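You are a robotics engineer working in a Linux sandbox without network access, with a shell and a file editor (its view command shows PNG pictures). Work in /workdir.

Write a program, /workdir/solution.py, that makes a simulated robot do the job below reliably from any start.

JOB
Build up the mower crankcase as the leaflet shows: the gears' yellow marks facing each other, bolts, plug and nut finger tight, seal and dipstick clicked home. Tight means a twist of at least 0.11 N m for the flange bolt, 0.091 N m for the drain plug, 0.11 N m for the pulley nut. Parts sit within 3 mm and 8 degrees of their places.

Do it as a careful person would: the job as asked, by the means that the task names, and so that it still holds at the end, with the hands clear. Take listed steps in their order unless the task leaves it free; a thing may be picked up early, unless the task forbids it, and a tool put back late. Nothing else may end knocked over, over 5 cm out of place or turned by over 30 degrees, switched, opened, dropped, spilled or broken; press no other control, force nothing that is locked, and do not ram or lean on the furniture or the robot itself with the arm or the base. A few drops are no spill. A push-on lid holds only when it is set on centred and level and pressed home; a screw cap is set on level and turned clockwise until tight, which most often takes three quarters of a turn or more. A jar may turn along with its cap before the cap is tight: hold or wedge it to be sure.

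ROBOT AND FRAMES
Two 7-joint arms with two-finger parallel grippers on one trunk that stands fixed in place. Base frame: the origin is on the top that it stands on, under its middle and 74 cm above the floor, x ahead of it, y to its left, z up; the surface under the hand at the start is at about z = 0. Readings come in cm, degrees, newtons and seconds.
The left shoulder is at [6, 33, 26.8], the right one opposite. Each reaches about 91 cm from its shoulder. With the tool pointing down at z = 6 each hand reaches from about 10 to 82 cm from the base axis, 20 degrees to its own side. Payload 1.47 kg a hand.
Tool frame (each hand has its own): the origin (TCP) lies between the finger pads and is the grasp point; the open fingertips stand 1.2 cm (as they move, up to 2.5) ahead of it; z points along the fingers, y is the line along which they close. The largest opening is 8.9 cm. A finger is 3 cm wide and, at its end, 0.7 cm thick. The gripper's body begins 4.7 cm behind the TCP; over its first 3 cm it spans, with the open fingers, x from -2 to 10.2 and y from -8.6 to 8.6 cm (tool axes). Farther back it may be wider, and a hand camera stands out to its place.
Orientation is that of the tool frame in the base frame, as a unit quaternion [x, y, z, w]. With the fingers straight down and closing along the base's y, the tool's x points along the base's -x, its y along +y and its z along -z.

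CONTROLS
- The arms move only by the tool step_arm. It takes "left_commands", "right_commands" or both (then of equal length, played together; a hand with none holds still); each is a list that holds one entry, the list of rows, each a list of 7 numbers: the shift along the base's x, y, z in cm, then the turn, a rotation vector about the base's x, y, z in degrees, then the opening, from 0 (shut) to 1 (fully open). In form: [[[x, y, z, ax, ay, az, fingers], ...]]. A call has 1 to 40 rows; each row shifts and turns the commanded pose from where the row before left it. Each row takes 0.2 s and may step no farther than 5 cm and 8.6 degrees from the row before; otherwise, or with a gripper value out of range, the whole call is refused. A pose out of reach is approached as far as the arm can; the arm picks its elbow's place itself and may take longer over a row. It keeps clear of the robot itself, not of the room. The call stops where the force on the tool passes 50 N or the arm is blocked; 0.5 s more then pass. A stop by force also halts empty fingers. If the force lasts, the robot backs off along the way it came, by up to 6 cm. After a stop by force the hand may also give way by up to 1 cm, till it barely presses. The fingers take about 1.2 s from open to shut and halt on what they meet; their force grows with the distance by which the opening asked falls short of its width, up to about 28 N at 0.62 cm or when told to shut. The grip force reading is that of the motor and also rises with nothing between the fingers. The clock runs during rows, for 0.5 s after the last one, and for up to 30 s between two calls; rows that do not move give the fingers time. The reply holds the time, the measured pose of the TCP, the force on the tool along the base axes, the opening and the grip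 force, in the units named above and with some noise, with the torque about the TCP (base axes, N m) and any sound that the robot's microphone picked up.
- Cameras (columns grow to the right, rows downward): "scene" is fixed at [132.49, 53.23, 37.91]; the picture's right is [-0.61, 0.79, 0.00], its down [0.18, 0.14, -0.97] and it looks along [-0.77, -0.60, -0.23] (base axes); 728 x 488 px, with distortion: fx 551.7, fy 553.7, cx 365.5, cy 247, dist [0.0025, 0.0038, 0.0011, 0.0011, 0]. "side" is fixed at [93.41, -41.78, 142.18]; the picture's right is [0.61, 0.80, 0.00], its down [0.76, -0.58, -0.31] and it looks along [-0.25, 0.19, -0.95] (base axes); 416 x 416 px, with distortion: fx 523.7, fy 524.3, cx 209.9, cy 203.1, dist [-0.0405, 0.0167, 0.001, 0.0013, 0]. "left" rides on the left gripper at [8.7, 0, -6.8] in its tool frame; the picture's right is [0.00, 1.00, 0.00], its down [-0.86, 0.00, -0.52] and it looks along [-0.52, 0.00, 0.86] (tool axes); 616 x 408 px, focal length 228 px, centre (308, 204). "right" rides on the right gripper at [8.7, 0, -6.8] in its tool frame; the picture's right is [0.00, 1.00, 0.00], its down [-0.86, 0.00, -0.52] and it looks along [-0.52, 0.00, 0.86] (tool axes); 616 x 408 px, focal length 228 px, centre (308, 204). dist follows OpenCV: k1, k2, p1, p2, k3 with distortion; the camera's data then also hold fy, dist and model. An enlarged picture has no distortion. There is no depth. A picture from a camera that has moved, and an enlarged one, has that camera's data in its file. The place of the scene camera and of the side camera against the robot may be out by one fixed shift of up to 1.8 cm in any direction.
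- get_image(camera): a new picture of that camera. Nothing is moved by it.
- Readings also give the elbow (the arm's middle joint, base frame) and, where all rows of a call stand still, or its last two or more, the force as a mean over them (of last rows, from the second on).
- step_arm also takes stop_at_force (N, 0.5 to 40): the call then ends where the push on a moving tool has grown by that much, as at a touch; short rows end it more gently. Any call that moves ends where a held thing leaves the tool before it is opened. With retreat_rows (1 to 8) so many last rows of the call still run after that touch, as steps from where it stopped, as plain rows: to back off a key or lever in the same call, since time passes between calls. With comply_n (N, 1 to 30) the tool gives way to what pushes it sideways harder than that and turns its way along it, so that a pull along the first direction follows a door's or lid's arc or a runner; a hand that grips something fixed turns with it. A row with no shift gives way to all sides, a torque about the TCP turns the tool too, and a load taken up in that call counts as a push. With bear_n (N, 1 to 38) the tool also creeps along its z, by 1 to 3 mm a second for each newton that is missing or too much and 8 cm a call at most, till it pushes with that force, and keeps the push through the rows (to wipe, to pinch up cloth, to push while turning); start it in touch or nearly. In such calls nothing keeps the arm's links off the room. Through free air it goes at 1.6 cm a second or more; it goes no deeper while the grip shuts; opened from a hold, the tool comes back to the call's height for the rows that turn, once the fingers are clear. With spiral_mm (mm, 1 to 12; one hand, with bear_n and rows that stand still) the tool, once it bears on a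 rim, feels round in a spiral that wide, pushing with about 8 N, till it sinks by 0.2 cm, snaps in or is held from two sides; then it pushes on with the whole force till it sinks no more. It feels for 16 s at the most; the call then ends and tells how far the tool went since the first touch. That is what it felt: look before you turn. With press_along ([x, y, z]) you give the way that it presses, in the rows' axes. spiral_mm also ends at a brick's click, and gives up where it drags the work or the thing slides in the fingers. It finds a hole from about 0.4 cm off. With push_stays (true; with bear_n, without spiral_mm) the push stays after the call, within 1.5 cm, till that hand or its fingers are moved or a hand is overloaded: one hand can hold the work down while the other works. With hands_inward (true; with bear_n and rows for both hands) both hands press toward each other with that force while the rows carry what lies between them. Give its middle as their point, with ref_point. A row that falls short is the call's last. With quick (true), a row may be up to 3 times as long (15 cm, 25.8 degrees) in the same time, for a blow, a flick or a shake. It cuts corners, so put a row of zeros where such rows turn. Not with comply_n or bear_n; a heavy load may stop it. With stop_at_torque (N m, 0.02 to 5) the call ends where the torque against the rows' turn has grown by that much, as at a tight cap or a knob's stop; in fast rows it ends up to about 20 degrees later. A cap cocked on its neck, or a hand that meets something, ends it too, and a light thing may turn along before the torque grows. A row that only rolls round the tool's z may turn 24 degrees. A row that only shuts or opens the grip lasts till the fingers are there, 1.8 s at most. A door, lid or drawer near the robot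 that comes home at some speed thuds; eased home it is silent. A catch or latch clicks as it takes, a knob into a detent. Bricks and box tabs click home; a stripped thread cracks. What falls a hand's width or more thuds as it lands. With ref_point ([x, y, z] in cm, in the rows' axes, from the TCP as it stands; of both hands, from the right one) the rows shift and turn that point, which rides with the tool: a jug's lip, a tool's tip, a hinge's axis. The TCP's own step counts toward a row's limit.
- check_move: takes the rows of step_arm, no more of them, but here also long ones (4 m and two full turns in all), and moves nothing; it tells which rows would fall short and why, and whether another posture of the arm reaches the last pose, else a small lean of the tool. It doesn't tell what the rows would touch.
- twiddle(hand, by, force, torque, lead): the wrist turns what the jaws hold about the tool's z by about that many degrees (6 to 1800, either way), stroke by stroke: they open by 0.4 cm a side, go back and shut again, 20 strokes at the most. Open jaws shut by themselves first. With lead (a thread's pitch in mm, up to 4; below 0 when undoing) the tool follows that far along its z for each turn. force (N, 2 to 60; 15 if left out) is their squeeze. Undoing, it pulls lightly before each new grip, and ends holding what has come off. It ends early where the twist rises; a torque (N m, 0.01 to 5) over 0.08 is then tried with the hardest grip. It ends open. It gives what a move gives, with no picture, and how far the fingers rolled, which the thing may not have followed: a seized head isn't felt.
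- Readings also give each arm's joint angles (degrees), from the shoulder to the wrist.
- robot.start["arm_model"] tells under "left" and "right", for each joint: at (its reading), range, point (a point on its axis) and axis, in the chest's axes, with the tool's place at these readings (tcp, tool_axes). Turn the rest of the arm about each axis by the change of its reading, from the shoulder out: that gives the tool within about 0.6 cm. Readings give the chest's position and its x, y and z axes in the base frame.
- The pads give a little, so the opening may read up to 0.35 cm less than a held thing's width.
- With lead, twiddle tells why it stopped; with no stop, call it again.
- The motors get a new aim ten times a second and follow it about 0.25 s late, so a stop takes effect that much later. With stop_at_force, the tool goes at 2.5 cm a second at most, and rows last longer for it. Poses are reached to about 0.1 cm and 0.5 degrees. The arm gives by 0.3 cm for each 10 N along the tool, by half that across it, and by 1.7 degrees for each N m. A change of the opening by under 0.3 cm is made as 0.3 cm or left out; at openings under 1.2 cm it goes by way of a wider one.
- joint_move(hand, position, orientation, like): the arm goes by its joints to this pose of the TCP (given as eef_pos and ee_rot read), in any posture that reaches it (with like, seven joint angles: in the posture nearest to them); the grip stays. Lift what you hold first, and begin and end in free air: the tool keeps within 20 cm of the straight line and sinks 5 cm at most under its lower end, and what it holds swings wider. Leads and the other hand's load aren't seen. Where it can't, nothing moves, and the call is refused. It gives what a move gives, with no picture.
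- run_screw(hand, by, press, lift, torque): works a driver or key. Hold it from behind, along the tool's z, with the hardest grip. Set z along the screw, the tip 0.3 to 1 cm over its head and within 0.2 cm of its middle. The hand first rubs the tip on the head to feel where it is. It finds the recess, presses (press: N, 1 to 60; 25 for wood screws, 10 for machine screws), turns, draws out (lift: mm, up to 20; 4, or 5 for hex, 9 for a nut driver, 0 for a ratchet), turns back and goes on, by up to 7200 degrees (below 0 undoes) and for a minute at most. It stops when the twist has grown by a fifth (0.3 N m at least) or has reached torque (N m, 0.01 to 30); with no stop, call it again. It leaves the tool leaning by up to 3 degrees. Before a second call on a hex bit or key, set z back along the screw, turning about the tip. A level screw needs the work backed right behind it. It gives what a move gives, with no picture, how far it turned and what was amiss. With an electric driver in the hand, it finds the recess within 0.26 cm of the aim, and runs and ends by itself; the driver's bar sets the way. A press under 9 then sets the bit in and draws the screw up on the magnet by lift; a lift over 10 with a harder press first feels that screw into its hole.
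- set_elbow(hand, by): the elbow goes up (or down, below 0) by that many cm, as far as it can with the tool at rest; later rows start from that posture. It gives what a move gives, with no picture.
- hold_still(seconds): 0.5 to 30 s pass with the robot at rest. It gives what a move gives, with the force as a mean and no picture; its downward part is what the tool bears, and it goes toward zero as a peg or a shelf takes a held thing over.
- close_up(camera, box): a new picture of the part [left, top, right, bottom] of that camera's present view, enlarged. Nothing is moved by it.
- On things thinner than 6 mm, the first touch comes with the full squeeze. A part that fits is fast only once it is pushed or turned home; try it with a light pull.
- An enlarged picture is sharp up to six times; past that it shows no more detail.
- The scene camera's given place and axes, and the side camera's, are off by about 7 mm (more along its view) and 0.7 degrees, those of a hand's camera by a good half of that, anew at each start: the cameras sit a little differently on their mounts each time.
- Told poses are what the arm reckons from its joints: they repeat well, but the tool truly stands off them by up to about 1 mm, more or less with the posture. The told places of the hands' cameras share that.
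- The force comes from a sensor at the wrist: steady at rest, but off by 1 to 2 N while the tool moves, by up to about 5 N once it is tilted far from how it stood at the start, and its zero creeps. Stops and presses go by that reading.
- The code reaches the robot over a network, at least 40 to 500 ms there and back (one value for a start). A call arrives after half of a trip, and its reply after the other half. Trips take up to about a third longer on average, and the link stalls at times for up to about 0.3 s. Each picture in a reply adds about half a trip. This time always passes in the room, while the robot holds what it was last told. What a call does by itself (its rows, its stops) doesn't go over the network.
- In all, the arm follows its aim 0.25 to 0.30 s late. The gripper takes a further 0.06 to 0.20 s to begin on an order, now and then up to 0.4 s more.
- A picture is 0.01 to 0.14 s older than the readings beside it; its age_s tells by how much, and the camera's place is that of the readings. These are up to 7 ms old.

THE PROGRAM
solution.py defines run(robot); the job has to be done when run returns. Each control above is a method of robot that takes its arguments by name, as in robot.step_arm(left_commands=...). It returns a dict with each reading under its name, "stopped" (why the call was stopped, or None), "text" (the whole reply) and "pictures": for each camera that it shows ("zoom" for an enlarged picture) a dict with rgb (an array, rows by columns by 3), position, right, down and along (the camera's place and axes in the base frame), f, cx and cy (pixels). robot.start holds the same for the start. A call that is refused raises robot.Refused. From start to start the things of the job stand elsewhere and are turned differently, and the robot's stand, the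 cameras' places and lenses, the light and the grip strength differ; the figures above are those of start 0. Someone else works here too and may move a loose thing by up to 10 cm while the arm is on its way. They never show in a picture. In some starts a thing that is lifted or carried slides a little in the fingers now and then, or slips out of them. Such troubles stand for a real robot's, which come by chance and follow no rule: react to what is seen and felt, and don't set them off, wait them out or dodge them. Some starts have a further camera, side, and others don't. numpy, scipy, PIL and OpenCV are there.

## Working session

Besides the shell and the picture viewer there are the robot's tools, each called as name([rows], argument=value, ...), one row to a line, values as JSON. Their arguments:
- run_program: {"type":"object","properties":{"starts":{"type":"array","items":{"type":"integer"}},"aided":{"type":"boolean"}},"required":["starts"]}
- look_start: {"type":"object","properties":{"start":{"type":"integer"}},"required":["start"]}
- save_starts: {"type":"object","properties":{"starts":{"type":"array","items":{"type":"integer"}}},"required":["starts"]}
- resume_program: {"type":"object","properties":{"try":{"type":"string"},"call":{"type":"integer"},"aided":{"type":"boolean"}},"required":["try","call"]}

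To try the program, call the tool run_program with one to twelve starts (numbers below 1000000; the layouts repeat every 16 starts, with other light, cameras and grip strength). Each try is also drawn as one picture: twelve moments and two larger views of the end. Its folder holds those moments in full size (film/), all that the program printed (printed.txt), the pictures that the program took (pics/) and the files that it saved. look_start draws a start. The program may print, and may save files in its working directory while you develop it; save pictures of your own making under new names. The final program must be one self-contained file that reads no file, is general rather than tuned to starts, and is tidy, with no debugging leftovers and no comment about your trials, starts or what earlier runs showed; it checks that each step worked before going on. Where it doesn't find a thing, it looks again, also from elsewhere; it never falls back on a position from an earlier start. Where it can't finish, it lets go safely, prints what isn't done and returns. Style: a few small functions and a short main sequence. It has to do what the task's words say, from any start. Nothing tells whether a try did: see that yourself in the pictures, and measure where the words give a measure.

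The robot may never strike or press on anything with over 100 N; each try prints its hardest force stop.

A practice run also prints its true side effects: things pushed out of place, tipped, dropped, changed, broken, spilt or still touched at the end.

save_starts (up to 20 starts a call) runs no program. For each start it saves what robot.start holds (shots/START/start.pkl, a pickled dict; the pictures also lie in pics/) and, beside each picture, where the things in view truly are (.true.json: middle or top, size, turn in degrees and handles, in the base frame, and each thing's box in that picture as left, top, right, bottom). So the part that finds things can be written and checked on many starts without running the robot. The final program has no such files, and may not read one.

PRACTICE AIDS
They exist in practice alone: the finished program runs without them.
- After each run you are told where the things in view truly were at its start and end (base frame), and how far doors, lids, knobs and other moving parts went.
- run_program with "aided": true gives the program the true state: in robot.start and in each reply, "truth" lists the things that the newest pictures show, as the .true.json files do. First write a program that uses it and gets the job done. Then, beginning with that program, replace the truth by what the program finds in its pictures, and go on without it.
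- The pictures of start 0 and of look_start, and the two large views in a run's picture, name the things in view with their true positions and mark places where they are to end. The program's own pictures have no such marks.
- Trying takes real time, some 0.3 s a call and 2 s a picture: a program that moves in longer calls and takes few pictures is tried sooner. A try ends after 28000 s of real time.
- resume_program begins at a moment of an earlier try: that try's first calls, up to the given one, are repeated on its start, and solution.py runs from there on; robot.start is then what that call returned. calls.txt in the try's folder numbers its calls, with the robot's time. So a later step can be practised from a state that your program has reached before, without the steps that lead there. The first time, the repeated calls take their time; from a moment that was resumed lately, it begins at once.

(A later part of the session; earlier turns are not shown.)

```bash
cd /workdir && python3 dev/log.py 021_start4 14 15 -w330 | cut -c1-330; python3 dev/log.py 021_start10 5 6 -w300; grep -h -o -E "sound[^;]{0,80}" runs/021_*/out.txt | sed 's/[0-9.]\+/N/g' | sort | uniq -c | sort -rn | head -20
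```

```text
STEP 14 seal call 980 t 2186.2
 inspect seal [59.48 46.2 0.82 35.1 89.67 75.12] -> ('seal', ([59.58, 46.36, 0.81, 30.61, 90. , 76.21]), (0.73))
 pick seal left tool [59.58 47.82 3.27 149.39 -90. 76.21] in part [0. 0. 2.85 180. 180. -0.] width 3.20 opening 4.60 cost 0.00 j [-25. 41. 0. 93. 31. 64. 34.]
 LOWER from [49.51 3.11 13.72 0.42 27.65 -60.08] to 12.7
 #1003 t=2221 l [7] {'stop_at_force': 5} feel<sink p=[49.69 2.86 15.88] f=[0.3 0.3 0.5] g=3.19 row 7 (left): TOUCH
 LOWERED True [49.5 3.09 12.89 14.17 -56.87 -60.11]
 EXAMINE seal (([0.01, -0.01, 0.72, 13.44, -56.95, 0.99]), (0.67), False)
 PRESS 40
 #1018 t=2243 l [18] {'stop_at_force': 40} feel<sink p=[49.53 3.13 16.29] f=[0.3 0.4 0.5] g=2.23 row 17 (left): TOUCH
 PRESSED False
 EXAMINE seal (([0.02, -0.02, 0.19, 0.81, -17.33, 0.1]), (0.68), np.False_)
 PRESS 40
 PRESSED True
 EXAMINE seal (([0.02, -0.04, 0.06, 1.29, -3.25, 0.07]), (0.67), np.True_)
STEP 15 dipstick call 1039 t 2269.9
 inspect dipstick [43.71 18.77 1.61 89.74 109.37 108.04] -> ('dipstick', ([43.7 , 18.67, 1.97, 89.93, 109.41, 85.16]), (0.69))
 pick dipstick left tool [43.01 20.63 4.46 162.07 -70.59 -70.59] in part [-2.49 -0. 2.09 108. 0.03 -179.97] width 0.40 opening 1.80 cost 0.83 j [17. 4. 0. 151. 45. 20. -96.]
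 #1052 t=2290 l  go<go p=[42.94 20.66 7.89] stopped SLIP the dipstick slipped out of the fingers False
FAIL the dipstick slipped out of the fingers; trying again
 inspect dipstick [42.2 18.05 1.5 90.31 109.83 -71.56] -> ('dipstick', ([42.31, 17.97, 1.95, 88.94, 110.12, 108.85]), (0.67))
 pick dipstick left tool [41.59 19.92 4.62 163.06 -69.88 -69.88] in part [-2.63 -0. 2.13 108. 0.02 -179.98] width 0.40 opening 1.80 cost 1.10 j [19. 1. 0. 153. 43. 19. -91.]
 LOWER from [52.44 -1.05 12.04 0.13 125.51 -30.02] to 8.4
 LOWERED True [52.44 -1.15 8.26 1.78 80.54 -30.28]
 EXAMINE dipstick (([-0.06, -0.02, 0.15, 0.21, -0.31, -0.02]), (0.51), False)
 PRESS 40
 PRESSED True
 EXAMINE dipstick (([-0.02, 0.02, 0.02, 0.19, -150.32, -0.03]), (0.5), np.True_)
STEP 5 bearing call 251 t 411.8
 inspect bearing [53.93 -23.49 1.22 5.78 6.7 -0.05] -> ('bearing', ([53.98, -23.46, 0.99, 0.4 , 34.67, 0.03]), (0.45))
 pick bearing right tool [54. -23.44 3.98 179.6 -145.33 0.03] in part [0. 0. 2.99 180. 180. -0.] width 4.00 opening 5.40 cost 0.00 j [11. 21. 0. 124. -0. 36. 11.]
 LOWER from [49.45 8.2 13.76 0.23 -156.17 60.3] to 9.63
 #277 t=451 r [22] {'stop_at_force': 5} feel<sink p=[49.51 8.24 16.28] f=[0. 0.1 -0.2] g=4.0 row 6 (right): TOUCH
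 #278 t=458 r [3] {'bear_n': 8, 'spiral_mm': 3, } lower<lower p=[49.48 8.29 15.81] f=[-0.2 -0.3 0.5] g=4.0 the right tool went since the first touch: [-0.01, 0.03, -0.51] row 3 (right): it sank and bears again, or is held from two sides; the commanded pose is now the measured one
 #279 t=459 r [17]  feel<sink p=[49.48 8.29 15.81] f=[-0.4 -0.3 0.6] g=4.0 row 4 (right): TOUCH
 #280 t=461 r [17] {'stop_at_force': 20} feel<sink p=[49.58 8.37 15.5] f=[2.3 2.7 -3.3] g=4.0 row 9 (right): TOUCH
 LOWERED True [49.45 8.13 11.39 3.53 65.46 59.62]
 EXAMINE bearing (([0.03, -0.01, 1.79, 3.42, 52.83, 0.05]), (0.67), np.False_)
 PRESS 15
 #299 t=494 l [18] {'stop_at_force': 15} feel<sink p=[49.57 8.07 15.13] f=[-0.1 0.1 -0.3] g=2.27 row 9 (left): TOUCH
 PRESSED True
 EXAMINE bearing (([0.04, -0.02, 1.57, 1.15, -33.01, 0.08]), (0.67), np.False_)
 PRESS 40
 PRESSED True
 EXAMINE bearing (([0.05, -0.04, -0.01, 0.61, -3.63, -0.03]), (0.65), np.True_)
STEP 6 dowel call 322 t 527.4
 inspect dowel [66.09 -6.05 0.05 0.3 -42.23 -0.01] -> ('dowel', ([66.1 , -6.06, 0.05, 0.22, 92.64, 0.04]), (0.74))
 pick dowel right tool [66.09 -6.05 4.04 179.78 -87.36 15.04] in part [0. 0. 3.99 180. -165. 15.] width 1.00 opening 2.40 cost 0.00 j [24. 50. 0. 75. -0. 55. 9.]
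 LOWER from [43.5 6.02 9.75 0.33 -109.25 30.12] to 8.3
 #347 t=566 r [10] {'stop_at_force': 5} feel<sink p=[43.51 6.08 13.27] f=[-0.5 0.1 0.9] g=1.01 row 5 (right): TOUCH
 #348 t=579 r [3] {'bear_n': 8, 'spiral_mm': 3, } lower<lower p=[43.41 5.94 12.79] f=[-0.9 0.7 0.6] g=1.01 the right tool went since the first touch: [-0.09, -0.15, -0.5] row 3 (right): it sank and bears again, or is held from two sides; the commanded pose is now the measured one
 #349 t=580 r [5]  feel<sink p=[43.41 5.94 12.79] f=[-0.6 0.3 0.7] g=1.01 row 3 (right): TOUCH
 LOWERED True [43.66 6.19 8.58 10.86 -131.74 31.]
 EXAMINE dowel (([-0.05, -0.07, 0.11, 5.74, 78.5 , -0.27]), (0.52), np.True_)
```

```bash
cd /workdir && grep -h -E "SLIP|left the tool" runs/02[01]_*/out.txt | cut -c1-220 | head -40; python3 dev/lowers.py 021 5 | cut -c1-250 | head -80
```

```text
  #206 t=362 r joint_move swing<travel<bring<line_up<deliver p=[ 51.45 -23.91  20.13] stopped SLIP the governor spool slipped out of the fingers True
  #577 t=979 l joint_move swing<travel<bring<line_up<deliver p=[53.74  3.95 15.7 ] stopped SLIP the dowel slipped out of the fingers True
  #1341 t=2716 l step_arm[1]  grip<close_on<pick<pick p=[57.96 28.24  3.94] f=[-0.8  0.2  0.6] g=3.27 stops so far: 1, the hardest at 75 N stopped in row 1 (left hand): the held thing left the tool; the commanded pose is
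  #1370 t=2762 r step_arm[4]  go<go<rise p=[ 49.42 -11.9   18.32] f=[-0.5  0.7 -1.4] g=2.28 stops so far: 1, the hardest at 75 N stopped in row 4 (right hand): the held thing left the tool; the commanded pose is now the 
FAIL the right arm stopped: stopped in row 4 (right hand): the held thing left the tool; the commanded pose is now the measured one; trying again
  #185 t=327 r step_arm go<go<pick p=[63.16 -6.61  6.7 ] stopped SLIP the governor gear slipped out of the fingers False
  #472 t=810 r joint_move swing<travel<bring<line_up<deliver p=[49.44  8.07 22.05] stopped SLIP the bearing slipped out of the fingers False
  #1142 t=1884 r step_arm swing<travel<bring<line_up p=[48.46 22.2  17.94] stopped SLIP the dowel slipped out of the fingers True
  #519 t=893 l joint_move swing<travel<bring<lay_down<lay_down p=[44.92 -6.82 16.18] stopped SLIP the bolt slipped out of the fingers True
  #988 t=1799 l step_arm[4]  go<go<rise p=[49.49  3.13 18.33] f=[ 1.3  0.  -0.1] g=2.32 stopped in row 4 (left hand): the held thing left the tool; the commanded pose is now the measured one
FAIL the left arm stopped: stopped in row 4 (left hand): the held thing left the tool; the commanded pose is now the measured one; trying again
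  #1551 t=2984 r step_arm[4]  go<go<rise p=[ 49.48 -11.86  18.36] f=[ 1.5 -1.2 -0.9] g=2.24 hardest press of base, trunk or arm so far: 71 N stops so far: 13, the hardest at 65 N stopped in row 4 (right hand): the held t
FAIL the right arm stopped: stopped in row 4 (right hand): the held thing left the tool; the commanded pose is now the measured one; trying again
  #292 t=487 l step_arm[5]  go<go<rise p=[49.6   3.19 15.26] f=[ 0.1 -0.8  0.1] g=2.38 stopped in row 3 (left hand): the held thing left the tool; the commanded pose is now the measured one
FAIL the left arm stopped: stopped in row 3 (left hand): the held thing left the tool; the commanded pose is now the measured one; trying again
  #498 t=825 r step_arm[14]  go<go<take_gasket p=[ 41.45 -33.42   8.  ] f=[-0.2 -1.1 -0.1] g=0.0 stopped in row 13 (right hand): the held thing left the tool; the commanded pose is now the measured one
FAIL the right arm stopped: stopped in row 13 (right hand): the held thing left the tool; the commanded pose is now the measured one; trying again
  #894 t=1751 l step_arm[4]  go<go<rise p=[49.61  3.2  18.29] f=[ 0.6  1.3 -0.6] g=2.27 stopped in row 4 (left hand): the held thing left the tool; the commanded pose is now the measured one
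FAIL the left arm stopped: stopped in row 4 (left hand): the held thing left the tool; the commanded pose is now the measured one; trying again
  #1052 t=2290 l step_arm go<go<pick p=[42.94 20.66  7.89] stopped SLIP the dipstick slipped out of the fingers False
 0 s5 at -0.01,-1.90 z13.69 t0.2 | F5T +0.02,+0.04 z13.11 | F6T +0.03,+0.02 z13.02 | F20T +0.11,+0.24 z12.45 f3,3,-5 | F38 +0.24,+0.42 z11.02 f-6,2,19 | => T z11.21 t41.0
10 s5 at 0.03,-1.92 z13.76 t0.2 | F5T +0.06,+0.00 z13.26 | S +0.03,+0.05 z12.79 | F6T +0.03,+0.05 z12.79 | F20T +0.13,+0.13 z12.48 f2,3,-3 | F38 +0.18,+0.24 z10.77 f-3,-2,13 | => T z11.39 t3.5
13 s5 at 0.03,-1.83 z13.68 t0.1 | F5T -0.03,-0.07 z13.28 | S -0.04,-0.11 z12.58 | F6T -0.04,-0.11 z12.58 | F20 +0.06,+0.10 z10.73 f-2,-1,12 | F38 +0.06,+0.11 z9.62 f-3,-2,12 | => T z10.25 t2.8
14 s5 at -0.05,-1.86 z13.77 t0.0 | F5T +0.07,+0.05 z13.08 | F6T +0.06,+0.05 z13.08 | F20T +0.08,+0.13 z12.45 | F38 +0.19,+0.19 z9.39 f-5,-0,13 | => T z9.94 t2.8
 3 s5 at -0.01,-1.76 z13.72 t0.6 | F5T +0.05,-0.04 z13.23 | S +0.02,-0.08 z12.76 | F6T +0.02,-0.07 z12.76 | F20 +0.27,+0.35 z11.03 f-2,-1,16 | F38 +0.31,+0.36 z9.58 f-0,0,16 | => T z9.53 t10.5
 4 s5 at -0.04,-1.89 z13.68 t0.3 | F5T +0.01,+0.03 z13.26 | S +0.09,+0.04 z12.76 | F6T +0.09,+0.04 z12.76 | F20 +0.28,+0.38 z10.90 f-2,0,18 | F38 +0.30,+0.46 z9.67 f-2,1,18 | => T z9.17 t3.8
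 8 s5 at -0.03,-1.87 z13.70 t0.1 | F5T +0.04,+0.04 z13.29 | S +0.01,-0.07 z12.86 | F6T +0.01,-0.07 z12.86 | F20T +0.10,+0.04 z12.64 | F38 +0.31,+0.36 z9.81 f-3,2,17 | => T z9.27 t17.6
```

```bash
cd /workdir && grep -h -i -E "snap|click|crack" runs/02[01]_*/out.txt | cut -c1-330 | head -20; echo; grep -h twiddle runs/021_*/out.txt | sed 's/.*g=//' | cut -c1-300 | head -24; sed -n '/^STEP 8 /,/^STEP 9 /p' runs/021_start3/out.txt | cut -c1-220 | grep -v "view\|  off" | head -60
```

```text
  #1369 t=2761 r step_arm[13] {'stop_at_force': 40} feel<sink<press p=[ 49.61 -11.81  15.61] f=[-14.4  -7.   30.7] g=2.48 heard: snap stops so far: 1, the hardest at 75 N
  #1434 t=2855 r step_arm[13] {'stop_at_force': 40} feel<sink<press p=[ 52.43 -15.87  15.96] f=[-16.8  -5.5  29.7] g=0.0 heard: snap stops so far: 1, the hardest at 75 N
  #955 t=2172 l step_arm[14] {'stop_at_force': 40} feel<sink<press p=[49.54  8.11 15.74] f=[ 0.5 -0.2  0. ] g=2.27 heard: snap stops so far: 1, the hardest at 55 N stopped in row 14 (left hand): the force on the tool changed by as much as was asked; the commanded pose now lies on the row's line, as far along as the tool got
  #1037 t=2298 l step_arm[13] {'stop_at_force': 40} feel<sink<press p=[52.43  4.01 16.02] f=[-13.3   6.9  28.7] g=0.0 heard: snap stops so far: 1, the hardest at 55 N
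  #987 t=1797 l step_arm[16] {'stop_at_force': 40} feel<sink<press p=[49.5   3.11 15.66] f=[-12.9   9.4  29.4] g=2.44 heard: snap
  #1067 t=1911 r step_arm[13] {'stop_at_force': 40} feel<sink<press p=[52.44 -0.93 15.98] f=[-12.2  -8.6  26.4] g=0.0 heard: snap
  #1550 t=2983 r step_arm[13] {'stop_at_force': 40} feel<sink<press p=[ 49.57 -11.81  15.63] f=[-15.3  -9.1  31.2] g=2.4 heard: snap hardest press of base, trunk or arm so far: 71 N stops so far: 13, the hardest at 65 N
  #1633 t=3109 r step_arm[13] {'stop_at_force': 40} feel<sink<press p=[ 52.49 -15.92  16.  ] f=[-14.9  -6.9  30.2] g=0.0 heard: snap hardest press of base, trunk or arm so far: 71 N stops so far: 13, the hardest at 65 N
  #893 t=1749 l step_arm[16] {'stop_at_force': 40} feel<sink<press p=[49.7   3.05 15.63] f=[-12.1   9.6  30.9] g=2.45 heard: snap
  #959 t=1846 r step_arm[13] {'stop_at_force': 40} feel<sink<press p=[52.34 -0.91 15.94] f=[-11.5 -11.8  29.4] g=0.0 heard: snap
  #1031 t=2262 l step_arm[14] {'stop_at_force': 40} feel<sink<press p=[49.58  3.08 15.69] f=[-13.    8.9  30.7] g=2.39 heard: snap stops so far: 2, the hardest at 50 N
  #1135 t=2413 r step_arm[13] {'stop_at_force': 40} feel<sink<press p=[52.41 -1.01 16.03] f=[-13.8  -8.2  29.7] g=0.0 heard: snap stops so far: 2, the hardest at 50 N
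  #1160 t=2487 r step_arm[14] {'stop_at_force': 40} feel<sink<press p=[49.58 -1.78 15.71] f=[-13.1  -9.3  29.4] g=2.36 heard: snap stops so far: 1, the hardest at 50 N
  #1272 t=2674 r step_arm[14] {'stop_at_force': 40} feel<sink<press p=[52.46 -5.85 16.05] f=[-13.8  -9.   30.4] g=0.0 heard: snap stops so far: 1, the hardest at 50 N

1.95 stops so far: 1, the hardest at 75 N fingers rolled: 1080.0 strokes: 7
1.91 stops so far: 1, the hardest at 75 N fingers rolled: 882.0 strokes: 8 stopped: the twist at the wrist rose to the torque asked for
1.95 stops so far: 1, the hardest at 75 N fingers rolled: 1010.0 strokes: 7
1.95 stops so far: 1, the hardest at 75 N fingers rolled: 926.0 strokes: 8 stopped: the twist at the wrist rose to the torque asked for
1.91 stops so far: 1, the hardest at 75 N fingers rolled: 1050.0 strokes: 7
1.91 stops so far: 1, the hardest at 75 N fingers rolled: 900.0 strokes: 6
1.91 stops so far: 1, the hardest at 75 N fingers rolled: 104.0 strokes: 3 stopped: the twist at the wrist rose to the torque asked for
2.41 stops so far: 1, the hardest at 75 N fingers rolled: 1090.0 strokes: 7
2.28 stops so far: 1, the hardest at 75 N fingers rolled: 10.0 strokes: 2 stopped: the twist at the wrist rose to the torque asked for
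2.64 stops so far: 1, the hardest at 75 N fingers rolled: 1090.0 strokes: 7
2.64 stops so far: 1, the hardest at 75 N fingers rolled: 900.0 strokes: 6
2.64 stops so far: 1, the hardest at 75 N fingers rolled: 132.0 strokes: 3 stopped: the twist at the wrist rose to the torque asked for
1.88 stops so far: 1, the hardest at 55 N fingers rolled: 1050.0 strokes: 7
1.88 stops so far: 1, the hardest at 55 N fingers rolled: 925.0 strokes: 8 stopped: the twist at the wrist rose to the torque asked for
1.93 stops so far: 1, the hardest at 55 N fingers rolled: 1050.0 strokes: 7
1.93 stops so far: 1, the hardest at 55 N fingers rolled: 839.0 strokes: 7 stopped: the twist at the wrist rose to the torque asked for
1.85 stops so far: 1, the hardest at 55 N fingers rolled: 1060.0 strokes: 7
1.88 stops so far: 1, the hardest at 55 N fingers rolled: 900.0 strokes: 6
1.88 stops so far: 1, the hardest at 55 N fingers rolled: 1.0 strokes: 2 stopped: the twist at the wrist rose to the torque asked for
1.88 stops so far: 1, the hardest at 55 N fingers rolled: 1040.0 strokes: 7
1.93 stops so far: 1, the hardest at 55 N fingers rolled: 900.0 strokes: 6
1.93 stops so far: 1, the hardest at 55 N fingers rolled: 10.0 strokes: 2 stopped: the twist at the wrist rose to the torque asked for
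2.44 stops so far: 1, the hardest at 55 N fingers rolled: 1050.0 strokes: 7
2.44 stops so far: 1, the hardest at 55 N fingers rolled: 20.0 strokes: 2 stopped: the twist at the wrist rose to the torque asked for
STEP 8 gasket call 481 t 793.8
  #482 t=797 l joint_move  swing<travel<park<bring<regard p=[44.15 47.94 30.02] f=[0.9 0.5 0.1] g=0.0 
  #483 t=799 l step_arm[2]  go<go<travel p=[44.04 48.01 30.03] f=[1.1 0.3 0.3] g=0.0 
  #484 t=801 r joint_move  swing<travel<bring<regard<inspect p=[ 33.58 -22.5   23.09] f=[ 0.6 -0.8  0.1] g=1.69 
  #485 t=802 r step_arm[2]  go<go<travel p=[ 33.59 -22.5   23.09] f=[ 0.2 -0.9  0. ] g=1.69 
  #487 t=804 r joint_move  swing<travel<bring<regard<inspect p=[ 41.43 -22.54  24.49] f=[ 0.4 -0.7  0.4] g=1.69 
  #488 t=805 r step_arm[2]  go<go<travel p=[ 41.42 -22.54  24.49] f=[ 0.6 -0.8  0. ] g=1.69 
 inspect gasket [ 41.42 -22.51   1.92   0.05  28.34   0.08] -> ('gasket', array([ 41.51, -22.53,   1.98,   0.13, 170.59,   0.08]), np.float64(0.75))
  #490 t=808 r step_arm[1]  grip<take_gasket<deliver<install p=[ 41.42 -22.54  24.49] f=[ 0.6 -0.6  0. ] g=0.97 
  #491 t=811 r joint_move  swing<travel<bring<take_gasket<deliver p=[ 41.5  -34.21   6.6 ] f=[ 0.  -1.3  0.3] g=0.97 the right upper arm leant on something, up to 5 N
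  #492 t=812 r step_arm[2]  go<go<travel p=[ 41.5  -34.16   6.62] f=[ 0.2 -1.1  0. ] g=0.97 
  fit gasket v113 confirm s=0.77 d=[ 0.03 -0.11 -0.02 -0.39  0.   -0.39] -> [ 41.54 -22.64   1.95   0.43 106.76  -0.3 ]
  #494 t=815 r step_arm[7] {'stop_at_force': 6} feel<take_gasket<deliver p=[ 41.55 -33.89   4.01] f=[ 0.4 -0.8  0.3] g=0.97 
  #495 t=817 r step_arm[7] {'stop_at_force': 3} feel<take_gasket<deliver p=[ 41.43 -33.99   3.5 ] f=[ 0.2 -0.8  1.3] g=0.94 stopped in row 7 (right hand): the force on the tool changed by as much as was asked; the comman
  #496 t=819 r step_arm[6] {'stop_at_force': 6} feel<take_gasket<deliver p=[ 41.47 -32.57   3.52] f=[ 0.1 -1.3  0.3] g=0.97 
  #497 t=822 r step_arm[5]  take_gasket<deliver<install p=[ 41.46 -32.61   3.38] f=[ 0.1 -1.2  1.2] g=0.4 
  #498 t=825 r step_arm[14]  go<go<take_gasket p=[ 41.45 -33.42   8.  ] f=[-0.2 -1.1 -0.1] g=0.0 stopped in row 13 (right hand): the held thing left the tool; the commanded pose is now the measured one
FAIL the right arm stopped: stopped in row 13 (right hand): the held thing left the tool; the commanded pose is now the measured one; trying again
  #499 t=826 r step_arm[5]  recover<install p=[ 41.42 -37.39   8.17] f=[ 0.2 -1.1  0. ] g=0.0 
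  #500 t=828 r step_arm[1]  go<go<travel p=[ 41.42 -37.37  10.13] f=[ 0.  -1.4  0.2] g=0.0 
  #501 t=833 r joint_move  swing<travel<bring<regard<inspect p=[ 48.39 -26.58  23.15] f=[ 0.5 -0.9  0.1] g=0.0 
  #502 t=835 r step_arm[2]  go<go<travel p=[ 48.39 -26.6   23.14] f=[ 0.6 -1.   0.3] g=0.0 
  #504 t=836 r step_arm[2]  go<go<travel p=[ 41.51 -22.66  24.53] f=[ 1.  -0.8  0.7] g=0.0 
  #505 t=838 r step_arm[2]  go<go<travel p=[ 41.56 -22.67  24.49] f=[ 0.6 -0.6  0.4] g=0.0 
 inspect gasket [ 41.54 -22.64   1.95   0.43 106.76  -0.3 ] -> ('gasket', array([ 41.41, -22.19,   1.99,   0.26, -62.05, 178.47]), np.float64(0.73))
  #507 t=841 r step_arm[1]  grip<take_gasket<deliver<install p=[ 41.56 -22.66  24.48] f=[ 0.6 -1.   0.4] g=1.01 
  #508 t=847 r joint_move  swing<travel<bring<take_gasket<deliver p=[ 41.09 -33.81   6.54] f=[ 0.3 -1.2  0.2] g=1.01 
  #509 t=848 r step_arm[2]  go<go<travel p=[ 41.09 -33.79   6.55] f=[ 0.3 -1.3  0.4] g=1.01 
  fit gasket v116 confirm s=0.77 d=[-0.02 -0.1  -0.04 -0.6  -0.27 -0.33] -> [ 41.39 -22.29   1.95   0.41 112.18 178.14]
  #511 t=851 r step_arm[7] {'stop_at_force': 6} feel<take_gasket<deliver p=[ 41.03 -33.62   4.  ] f=[ 0.4 -1.1  0.5] g=1.01 
  #512 t=853 r step_arm[7] {'stop_at_force': 3} feel<take_gasket<deliver p=[ 41.03 -33.64   3.5 ] f=[ 0.2 -0.9  1.1] g=0.97 stopped in row 7 (right hand): the force on the tool changed by as much as was asked; the comman
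  #513 t=855 r step_arm[6] {'stop_at_force': 6} feel<take_gasket<deliver p=[ 41.05 -32.24   3.51] f=[ 0.3 -1.4  0.7] g=1.01 
  #514 t=858 r step_arm[5]  take_gasket<deliver<install p=[ 41.08 -32.28   3.4 ] f=[ 0.2 -1.6  0.9] g=0.4 
  #515 t=861 r step_arm[14]  go<go<take_gasket p=[ 41.08 -33.07   8.14] f=[ 0.3 -1.5 -0.2] g=0.14 
  #516 t=863 r step_arm[4]  go<go<travel p=[ 41.03 -32.99  20.18] f=[ 0.2 -1.1 -0.4] g=0.14 
  #517 t=866 r joint_move  swing<travel<bring<lay_gasket<deliver p=[49.44 -5.84 20.11] f=[ 0.3 -1.5  0. ] g=0.14 
  #518 t=868 r step_arm[2]  go<go<travel p=[49.51 -5.75 18.76] f=[ 0.3 -1.5  0. ] g=0.14 
  #519 t=871 r step_arm[16] {'stop_at_force': 6} feel<lay_gasket<deliver p=[49.47 -5.73 12.19] f=[ 0.5 -1.5  0. ] g=0.14 
  #520 t=874 l joint_move  swing<travel<lay_gasket<deliver<install p=[42.52  5.01 27.99] f=[ 0.7 -0.3  0. ] g=0.0 
  #521 t=876 l step_arm[2]  go<go<travel p=[42.47  4.94 28.  ] f=[ 0.5 -0.4 -0.2] g=0.0 
  fit gasket v117 watch s=0.75 d=[ 0.01 -0.14 -0.08  0.72  0.36 -0.06] -> [  49.54    4.92   11.4     3.72   93.35 -179.76]
  fit gasket v117 watch s=0.75 d=[ 0.01 -0.14 -0.08  0.72  0.37 -0.07] -> [  49.54    4.92   11.4     3.72   93.41 -179.76]
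  fit gasket v117 watch s=0.75 d=[ 0.01 -0.14 -0.08  0.71  0.37 -0.07] -> [  49.54    4.92   11.4     3.72   93.42 -179.76]
  #523 t=878 r step_arm[4] {'stop_at_force': 4} feel<lay_gasket<deliver p=[49.45 -5.66 11.83] f=[ 0.4 -1.5  0.1] g=0.14 
  fit gasket v118 watch s=0.76 d=[ 0.04 -0.01 -0.03  0.04 -0.02  0.12] -> [  49.51    4.97   11.28    2.38   90.43 -179.87]
  fit gasket v118 watch s=0.76 d=[ 0.04 -0.01 -0.03  0.04 -0.02  0.12] -> [  49.51    4.97   11.28    2.38   90.48 -179.87]
  fit gasket v118 watch s=0.76 d=[ 0.04 -0.01 -0.03  0.04 -0.02  0.12] -> [  49.51    4.97   11.28    2.38   90.48 -179.87]
  #525 t=882 r step_arm[10] {'stop_at_force': 4} feel<lay_gasket<deliver p=[49.42 -5.64 10.51] f=[ 0.4 -1.4  2. ] g=0.25 
  #526 t=883 r step_arm[1]  grip<release<lay_gasket<deliver p=[49.41 -5.69 10.46] f=[-0.2 -1.8  1.8] g=0.43 
  #527 t=885 r step_arm[3]  go<go<back_off p=[49.34 -9.72 10.58] f=[ 0.2 -1.4 -0.1] g=0.58 
  #528 t=887 l joint_move  swing<travel<park<lay_gasket<deliver p=[43.97 48.04 30.  ] f=[1.1 0.  0.3] g=0.0 
  #529 t=888 l step_arm[2]  go<go<travel p=[44.   48.   29.99] f=[1.  0.  0.2] g=0.0 
  #530 t=892 r joint_move  swing<travel<park<bring<regard p=[ 44.   -48.03  30.  ] f=[ 0.7 -1.1  0.6] g=0.58 
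  #531 t=893 r step_arm[2]  go<go<travel p=[ 44.02 -48.01  30.  ] f=[ 0.9 -1.1  0.2] g=0.58 
  #532 t=896 l joint_move  swing<travel<bring<regard<examine p=[41.57  5.09 30.67] f=[ 0.6  0.2 -0.5] g=0.0 
  #533 t=898 l step_arm[2]  go<go<travel p=[41.51  5.01 30.65] f=[ 0.4  0.1 -0.3] g=0.0 
  #535 t=900 l joint_move  swing<travel<bring<regard<examine p=[49.49  5.07 31.98] f=[0.8 0.3 0.5] g=0.0 
  #536 t=901 l step_arm[2]  go<go<travel p=[49.45  5.06 32.02] f=[1.1 0.  0.5] g=0.0 
  fit gasket v119 examine s=0.57 d=[ 0.02  0.   -0.18  0.42  0.16 -0.02] -> [ 49.56   5.     9.3    0.45 -69.32  -0.03]
  fit gasket v119 examine s=0.79 d=[ 0.2   0.02  0.61 -3.29 -4.38  0.44] -> [ 49.74   5.02  10.49   5.48 143.33   0.56]
```

```bash
cd /workdir && python3 dev/log.py 021_start8 5 -f -w200 | head -50; python3 dev/log.py 021_start1 5 -f -w200 | head -30
```

```text
STEP 5 bearing call 229 t 406.1
 inspect bearing [54.01 -33.42 1.38 4.39 -1.48 -0.03] -> ('bearing', ([54.09, -33.43, 1.02, 0.42, 5.83, 0.05]), (0.45))
 pick bearing right tool [54.12 -33.42 4.01 179.58 -174.17 0.05] in part [0. 0. 2.99 180. 180. -0.] width 4.00 opening 5.40 cost 0.00 j [-0. 20. 0. 126. -0. 35. -0.]
 fit bearing v63 confirm s=0.70 d=[-0. -0.04 -0.01 -0. -0.27 -0.01] -> [54.09 -33.47 1.01 0.15 17.45 0.04]
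 fit bearing v64 measure s=0.77 d=[-0.06 0.03 0.04 0.05 -0.57 -0.09] -> [54.11 -33.5 5.01 0.72 -0.12 0.13]
 fit bearing v65 measure s=0.78 d=[-0. -0. 0. 0.1 -0.23 -0.06] -> [49.47 -1.85 18.06 0.29 61.44 59.91]
 fit case v66 sight s=0.86 d=[0.01 -0.01 0.02 0. 0. -0.05] -> [49.53 0.06 0.02 0. 0. -0.02]
 LOWER from [49.52 -1.75 13.74 0.23 -130.3 59.91] to 9.64
 #253 t=446 r [22] {'stop_at_force': 5} feel<sink p=[49.56 -1.77 16.28] f=[-0.1 -0.4 1.1] g=4.01 row 5 (right): TOUCH
 #254 t=463 r [3] {'bear_n': 8, 'spiral_mm': 3, } lower<lower p=[49.53 -1.76 15.75] f=[0. 1.5 8.3] g=4.01 the right tool went since the first touch: [0.0, 0.01, -0.55]
 #255 t=465 r [17]  feel<sink p=[49.53 -1.77 15.74] f=[0.2 -1.1 1.] g=4.01 row 3 (right): TOUCH
 fit bearing v67 measure s=0.26 d=[0.02 -0.02 0.24 1.32 1.07 -0.14] -> [49.87 -1.3 9.41 2.73 -100.4 59.65]
FAIL the bearing is not seen in the fingers; trying again
 LAY DOWN bearing
 inspect bearing [39.47 17.05 1.05 0.5 -11.99 0.42] -> ('bearing', ([39.59, 17.05, 0.97, 0.23, -93.44, -0.12]), (0.49))
 pick bearing right tool [39.59 17.04 3.96 179.77 86.56 59.88] in part [0. 0. 2.99 180. -120. 60.] width 4.00 opening 5.40 cost 0.00 j [56. 38. 0. 95. 0. 46. -4.]
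 fit bearing v70 confirm s=0.74 d=[-0.02 0.12 0.02 -0.55 0.25 -0.03] -> [39.57 17.18 1. 0.4 54.1 -0.15]
 fit bearing v71 measure s=0.79 d=[-0.08 0.07 0.02 -0.08 -0.56 0.1] -> [39.67 17.09 4.99 0.86 66.09 -0.25]
 fit bearing v72 measure s=0.78 d=[0.01 -0. -0.01 0.16 0.01 0.23] -> [49.53 -1.77 18.06 0.21 -70.41 -0.21]
 fit case v73 sight s=0.87 d=[0. 0.04 0.03 0. 0. -0.01] -> [49.52 0.11 0.03 0. 0. 0.02]
 LOWER from [49.56 -1.75 13.76 0.57 87.5 -0.21] to 9.64
 #293 t=535 r [22] {'stop_at_force': 5} feel<sink p=[49.59 -1.69 16.28] f=[0.1 -0.5 0.7] g=3.95 row 5 (right): TOUCH
 #294 t=549 r [3] {'bear_n': 8, 'spiral_mm': 3, } lower<lower p=[49.59 -1.73 15.82] f=[0.1 -0.7 1.] g=3.95 the right tool went since the first touch: [0.01, -0.05, -0.47] row 3 (right): it sank and be
 #295 t=551 r [17]  feel<sink p=[49.59 -1.73 15.82] f=[0. -0.5 1.1] g=3.95 row 3 (right): TOUCH
 fit bearing v74 measure s=0.26 d=[-0. -0.05 0.2 0.33 0.73 0.14] -> [49.82 -1.27 9.42 1.63 -112.72 0.68]
FAIL the bearing is not seen in the fingers; trying again
 LAY DOWN bearing
 inspect bearing [39.43 17.05 1.06 0.89 -21.2 -60.22] -> ('bearing', ([39.45, 16.93, 1.01, 0.21, -146.98, -60.1]), (0.48))
 pick bearing right tool [39.44 16.93 4. 179.79 33.02 59.9] in part [0. 0. 2.99 180. -60. 120.] width 4.00 opening 5.40 cost 0.00 j [56. 38. 0. 95. -0. 46. -4.]
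 fit bearing v77 confirm s=0.74 d=[-0.01 0.12 -0.01 -0.45 0.43 -0.03] -> [39.44 17.05 1.01 0.43 52.76 -60.13]
 fit bearing v78 measure s=0.81 d=[-0.07 -0.01 0.02 -0.02 -0.52 -0.06] -> [39.39 17.01 5. 1.31 55.44 -60.06]
 fit bearing v79 measure s=0.79 d=[0. 0. -0. 0.13 -0.03 0.] -> [49.56 -1.76 18.06 0.24 32.75 -60.07]
 fit case v80 sight s=0.86 d=[-0.01 0.03 0.02 0. 0. 0.01] -> [49.52 0.09 0.02 0. 0. 0.04]
 LOWER from [49.5 -1.81 13.68 0.27 57.84 -60.07] to 9.63
 #333 t=623 r [22] {'stop_at_force': 5} feel<sink p=[49.53 -1.75 16.36] f=[0.1 -0.7 1.] g=4.01 row 5 (right): TOUCH
 #334 t=638 r [3] {'bear_n': 8, 'spiral_mm': 3, } lower<lower p=[49.63 -1.7 15.83] f=[-0.2 -0.2 1.2] g=4.01 the right tool went since the first touch: [0.11, 0.05, -0.53] row 3 (right): it sank and be
 #335 t=640 r [18]  feel<sink p=[49.63 -1.7 15.83] f=[0. -0.4 1.] g=4.01 row 3 (right): TOUCH
 #336 t=642 r [20] {'stop_at_force': 20} feel<sink p=[49.65 -1.66 15.71] f=[1.6 1.4 -1.3] g=4.01 row 7 (right): TOUCH
 fit bearing v81 measure s=0.25 d=[0.04 -0.06 0.49 1.16 -1.05 0.17] -> [49.87 -1.17 9.37 1.57 -19.05 -61.05]
FAIL the bearing is not seen in the fingers; trying again
 LAY DOWN bearing
 inspect bearing [39.47 17.05 1.06 0.96 -15.37 -119.97] -> ('bearing', ([39.48, 16.81, 0.95, 0.37, -97.79, -119.98]), (0.49))
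 pick bearing right tool [39.48 16.79 3.94 179.63 82.21 60.02] in part [0. 0. 2.99 180. 0. 180.] width 4.00 opening 5.40 cost 0.00 j [56. 38. 0. 96. 0. 46. -4.]
 fit bearing v84 confirm s=0.74 d=[-0.03 0.07 0.07 -0.87 0.48 -0.03] -> [39.45 16.88 1.01 0.66 49.63 -120.01]
 fit bearing v85 measure s=0.80 d=[-0.02 -0.06 0.03 0.01 -0.18 -0.07] -> [39.38 16.94 5.01 0.83 51.41 -119.94]
 fit bearing v86 measure s=0.77 d=[0. 0. -0. 0.04 -0.06 0.04] -> [49.53 -1.78 18.01 0.39 23.23 -119.97]
 fit case v87 sight s=0.86 d=[0.04 -0. -0.02 0. 0. -0.08] -> [49.57 0.07 -0.02 0. 0. -0.05]
 LOWER from [49.61 -1.77 13.72 0.35 178.48 -119.97] to 9.64
 #373 t=714 r [22] {'stop_at_force': 5} feel<sink p=[49.54 -1.78 16.29] f=[0.2 -0.1 0.9] g=4.01 row 5 (right): TOUCH
 #374 t=728 r [3] {'bear_n': 8, 'spiral_mm': 3, } lower<lower p=[49.58 -1.77 15.82] f=[0.2 -0.5 1.1] g=4.01 the right tool went since the first touch: [0.04, 0.01, -0.48] row 3 (right): it sank and be
STEP 5 bearing call 348 t 587.2
 inspect bearing [54.75 -30.86 0.83 9.32 16.55 -0.46] -> ('bearing', ([54.98, -30.79, 0.99, 0.46, 35.2 , 0.1]), (0.45))
 pick bearing right tool [55. -30.78 3.97 179.54 -144.8 15.1] in part [0. 0. 2.99 180. -165. 15.] width 4.00 opening 5.40 cost 0.00 j [3. 21. 0. 124. -0. 36. -12.]
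 fit bearing v93 confirm s=0.78 d=[0.01 -0.01 0.02 0.19 -0.17 0.] -> [54.98 -30.8 1.01 0.23 20.68 0.11]
 fit bearing v94 measure s=0.78 d=[-0.05 -0.1 0.02 0.43 -0.24 -0.3] -> [54.93 -30.73 4.99 0.61 -26.23 0.41]
 fit bearing v95 measure s=0.80 d=[-0.01 -0. 0.01 0.03 -0.02 0.02] -> [49.42 8.18 18.03 0.15 34. 59.9]
 fit case v96 sight s=0.88 d=[0.02 0.01 0.01 0. 0. -0.09] -> [49.47 10.03 0.01 0. 0. -0.03]
 LOWER from [49.49 8.11 13.68 0.23 -110.7 59.97] to 9.68
 #374 t=627 r [21] {'stop_at_force': 5} feel<sink p=[49.45 8.12 16.26] f=[0.1 -0.1 0.2] g=3.99 row 5 (right): TOUCH
 #375 t=639 r [3] {'bear_n': 8, 'spiral_mm': 3, } lower<lower p=[49.51 8.1 15.76] f=[0.1 -0.2 0.] g=3.99 the right tool went since the first touch: [0.05, 0.01, -0.52] row 3 (right): it sank and bears
 #376 t=641 r [17]  feel<sink p=[49.51 8.11 15.76] f=[0.1 0. 0.1] g=3.99 row 4 (right): TOUCH
 #377 t=643 r [17] {'stop_at_force': 20} feel<sink p=[49.51 8.17 15.62] f=[1. 1.4 -1.6] g=3.99 row 8 (right): TOUCH
 fit bearing v97 measure s=0.21 d=[0.02 0.07 0.04 -2.05 -2.8 -0.26] -> [49.73 8.61 11.02 3.21 123.13 59.57]
FAIL the bearing is not seen in the fingers; trying again
 LAY DOWN bearing
 inspect bearing [54.5 -21.97 1.05 0.49 -38.27 -14.66] -> ('bearing', ([54.51, -21.97, 1. , 0.29, 13.22, 0.02]), (0.44))
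 pick bearing right tool [54.52 -21.96 3.99 179.71 -166.78 0.02] in part [0. 0. 2.99 180. 180. -0.] width 4.00 opening 5.40 cost 0.00 j [13. 22. 0. 122. 0. 36. 13.]
 fit bearing v100 confirm s=0.72 d=[0. 0.01 -0.02 0.1 0.03 0.01] -> [54.51 -21.96 0.99 0.31 -7.02 0.03]
 fit bearing v101 measure s=0.84 d=[-0.03 0.07 -0.02 -0.01 -0.34 -0.02] -> [54.47 -22.02 4.97 0.65 -1.91 0.05]
 fit bearing v102 measure s=0.83 d=[0.01 0. -0.01 0.08 0.12 0.04] -> [49.46 8.2 18.08 0.19 -77.78 59.93]
 fit case v103 sight s=0.88 d=[0.03 -0.01 0.04 0. 0. -0.02] -> [49.49 10.01 0.04 0. 0. 0.04]
 LOWER from [49.48 8.14 13.77 0.51 114.11 60.44] to 9.64
 #409 t=690 r [22] {'stop_at_force': 5} feel<sink p=[49.48 8.15 16.28] f=[0. 0. 0.] g=3.97 row 5 (right): TOUCH
 #410 t=700 r [3] {'bear_n': 8, 'spiral_mm': 3, } lower<lower p=[49.53 8.26 15.74] f=[0.1 -0.3 0.3] g=3.97 the right tool went since the first touch: [0.05, 0.1, -0.55] row 3 (right): it sank and bear
 #411 t=701 r [17]  feel<sink p=[49.53 8.26 15.74] f=[0. -0.1 0.3] g=3.97 row 3 (right): TOUCH
 #412 t=706 r [17] {'stop_at_force': 20} feel<sink p=[49.71 8.56 14.16] f=[-0.1 -0.2 0.3] g=3.97 row 17 (right): TOUCH
 fit bearing v104 measure s=0.23 d=[-0.12 0.03 -0.14 -0.18 -2.75 0.11] -> [49.82 8.65 11. 1.65 93.94 60.46]
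FAIL the bearing is not seen in the fingers; trying again
 LAY DOWN bearing
 inspect bearing [54.51 -21.98 1.03 0.07 10.24 -0.33] -> ('bearing', ([53.83, -22.09, 1. , 0.63, 79.92, 0.11]), (0.44))Exception ignored on flushing sys.stdout:
BrokenPipeError: [Errno 32] Broken pipe
```

```bash
cd /workdir && for s in 4 10 13; do echo == $s; grep -E "^STEP| Z |TRUTH|EXAMINED|fit dowel.*measure" runs/022_start$s/out.txt | cut -c1-170 | uniq | awk '!/fit dowel/ || (++n % 2 == 0)'; done
```

```text
== 4
STEP 6 mode 0 call 75 t 138.1
  fit dowel v26 measure s=0.83 d=[ 0.09 -0.01 -0.14  1.53 -0.2  -0.07] -> [ 62.34   0.96   5.16   1.5  -39.98   0.13]
  fit dowel v27 measure s=0.75 d=[ 0.02  0.02 -0.03 -0.62  0.11  0.07] -> [ 43.49   0.92  10.42   0.7  121.95   0.08]
 Z first [-6.   -3.98  9.25] [ 1.2  0.9 -0.8]
 Z spiral [-5.98 -3.96  8.84] [0.6 0.9 0.3]
 Z centred [-6.   -4.    8.84] [0.  1.1 0.2]
 Z twist 8 [-5.93 -3.9   8.58] [0.2 0.4 7.2]
 Z twist 14 [-5.79 -3.84  8.26] [-0.1  0.4  0.3]
  fit dowel v29 measure s=0.51 d=[ 0.18  0.09 -0.73 -2.33 -1.29  0.08] -> [ 43.93   1.16   8.99   2.59 102.04 -11.01]
 Z measured [-5.6  -3.8   8.99] [-0.1  0.4  0.3]
 TRUTH released [0.02 0.04 9.8 ] 5 95.0 [8.6, 11.1]
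 TRUTH bore [0.02 0.14 9.7 ] 5 95.0 [8.5, 11.0]
 TRUTH pushed [0.02 0.14 9.7 ] 5 95.0 [8.5, 11.0]
 EXAMINED [-6.1  -3.98  8.25  1.85 79.92  0.01]
STEP 7 mode 1 call 139 t 259.5
  fit dowel v38 measure s=0.69 d=[-0.01  0.06  0.02 -0.42  1.15 -0.95] -> [  67.93   -6.62    4.57   89.53 -179.05 -129.13]
  fit dowel v39 measure s=0.74 d=[ 0.03  0.   -0.03 -0.04  0.23  0.06] -> [ 44.52 -13.17  13.57  36.74  91.66  90.47]
  fit dowel v41 measure s=0.77 d=[ 0.03 -0.   -0.04 -0.12  0.19  0.04] -> [ 44.51 -11.23  15.94  36.97  90.38  90.26]
  fit dowel v42 measure s=0.78 d=[ 0.01 -0.01 -0.    0.2   0.01 -0.01] -> [ 55.57   8.93  10.34   0.09 175.23 -29.97]
 Z first [6.17 3.94 9.37] [0.3 0.3 0.1]
 Z spiral [6.11 3.95 8.84] [ 2.7 -3.   8.3]
  fit dowel v44 measure s=0.72 d=[-0.52  0.02  0.24  0.1  -3.18  0.17] -> [ 55.17   9.16   8.59   2.48 -33.1  -31.67]
 Z measured [5.66 4.2  8.59] [ 2.7 -3.   8.3]
 TRUTH released [-0.08  0.04 10.1 ] 179 139.0 [8.9, 11.3]
 TRUTH bore [0.12 0.04 9.9 ] 173 139.0 [8.7, 11.2]
 TRUTH pushed [0.12 0.04 9.9 ] 173 139.0 [8.6, 11.2]
 EXAMINED [ 6.08  4.01  8.21  0.66 99.02  0.02]
== 10
STEP 6 mode 1 call 54 t 84.1
  fit dowel v25 measure s=0.77 d=[ 0.07  0.08 -0.01 -0.05  1.37 -0.07] -> [64.21  1.12  5.11  1.13 70.26 -0.67]
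STEP 7 mode 2 call 92 t 176.0
  fit dowel v29 measure s=0.80 d=[ 0.02  0.08 -0.01  0.66  0.07  0.06] -> [ 66.15  -6.07   4.02   0.77 -93.61   0.04]
  fit dowel v30 measure s=0.71 d=[ 0.03  0.   -0.04 -0.05 -0.16  0.03] -> [  55.57   13.99   10.38    0.25 -179.19   29.84]
 Z first [6.05 4.02 9.32] [ 1.2  1.4 -0.7]
 Z twist 8 [6.13 4.09 8.85] [0.7 1.2 6.5]
 Z twist 14 [6.19 4.18 8.38] [-0.2  0.6 12.8]
  fit dowel v32 measure s=0.69 d=[ 0.    0.01 -0.5  -0.41 -2.09 -0.11] -> [55.65 14.24  8.88  2.04 63.54 29.69]
 Z measured [6.19 4.18 8.88] [-0.2  0.6 12.8]
 TRUTH released [0.09 0.04 9.9 ] 4 -130.0 [8.7, 11.1]
 TRUTH bore [-0.01 -0.06 12.4 ] 5 -125.0 [11.1, 13.6]
 TRUTH pushed [-0.01 -0.16 12.8 ] 7 -124.0 [11.5, 14.0]
 EXAMINED [  5.98   3.96   8.23   0.49 109.99   0.02]
== 13
STEP 6 mode 2 call 54 t 84.1
  fit dowel v25 measure s=0.73 d=[ 0.02 -0.04  0.03 -0.13 -0.23  0.13] -> [ 60.2  -38.41   4.59  89.66  74.88  94.99]
  fit dowel v26 measure s=0.74 d=[-0.01  0.    0.01 -0.03 -0.   -0.03] -> [ 44.54 -13.22  13.89  44.83  89.73  89.97]
  fit dowel v28 measure s=0.82 d=[-0.01 -0.01  0.04  0.14  0.28  0.03] -> [ 44.54 -11.02  16.    44.56  89.94  90.16]
  fit dowel v29 measure s=0.73 d=[ 0.    0.01 -0.   -0.26 -0.13  0.04] -> [43.5   0.98 10.35  0.51 91.35  0.13]
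 Z first [-5.96 -4.01  9.23] [ 1.1 -0.5 -1.6]
 Z twist 8 [-5.98 -4.01  8.72] [0.8 1.1 6.3]
 Z twist 14 [-5.88 -4.03  8.27] [ 1.   0.6 11.9]
  fit dowel v31 measure s=0.59 d=[ 0.24 -0.03 -0.49  0.91  0.61 -0.09] -> [  43.89    0.98    8.76    1.38 -128.14    0.14]
 Z measured [-5.73 -4.    8.66] [ 1.   0.6 11.9]
 TRUTH released [0.04 0.01 9.7 ] 178 162.0 [8.5, 10.9]
 TRUTH bore [0.04 0.01 9.7 ] 176 163.0 [8.5, 11.0]
 TRUTH pushed [0.04 0.01 9.7 ] 177 162.0 [8.5, 10.9]
 EXAMINED [ -6.12  -4.01   8.29   1.35 -59.63   0.02]
STEP 7 mode 0 call 152 t 262.7
  fit dowel v44 measure s=0.75 d=[ 0.07  0.01 -0.02  0.2  -0.11  0.13] -> [  66.54   13.35    4.09    0.22 -161.86   -0.16]
  fit dowel v45 measure s=0.75 d=[ 0.   -0.01 -0.    0.24  0.03  0.03] -> [  55.55    9.05   10.35    0.32 -151.66    0.01]
 Z first [6.15 3.92 8.97] [0.5 0.6 0.5]
 Z spiral [6.19 3.94 8.47] [0.5 0.2 0. ]
 Z centred [6.2  3.94 8.47] [ 2.3 -0.6 -0.6]
 Z twist 8 [6.24 3.93 8.26] [1.  1.3 6.4]
 Z twist 14 [6.37 3.87 8.08] [ 0.9  0.2 12.6]
  fit dowel v47 measure s=0.53 d=[ 0.   -0.02 -0.6   0.43  1.27 -0.08] -> [ 55.89   8.91   8.68   1.13 177.73   0.01]
 Z measured [6.38 3.89 8.68] [ 0.9  0.2 12.6]
 TRUTH released [0.03 0.03 9.7 ] 1 -28.0 [8.5, 10.9]
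 TRUTH bore [ 0.13 -0.07  9.7 ] 3 -28.0 [8.5, 10.9]
 TRUTH pushed [ 0.13 -0.07  9.7 ] 3 -28.0 [8.5, 10.9]
 EXAMINED [  6.03   3.97   8.24   1.14 -98.24   0.01]
```

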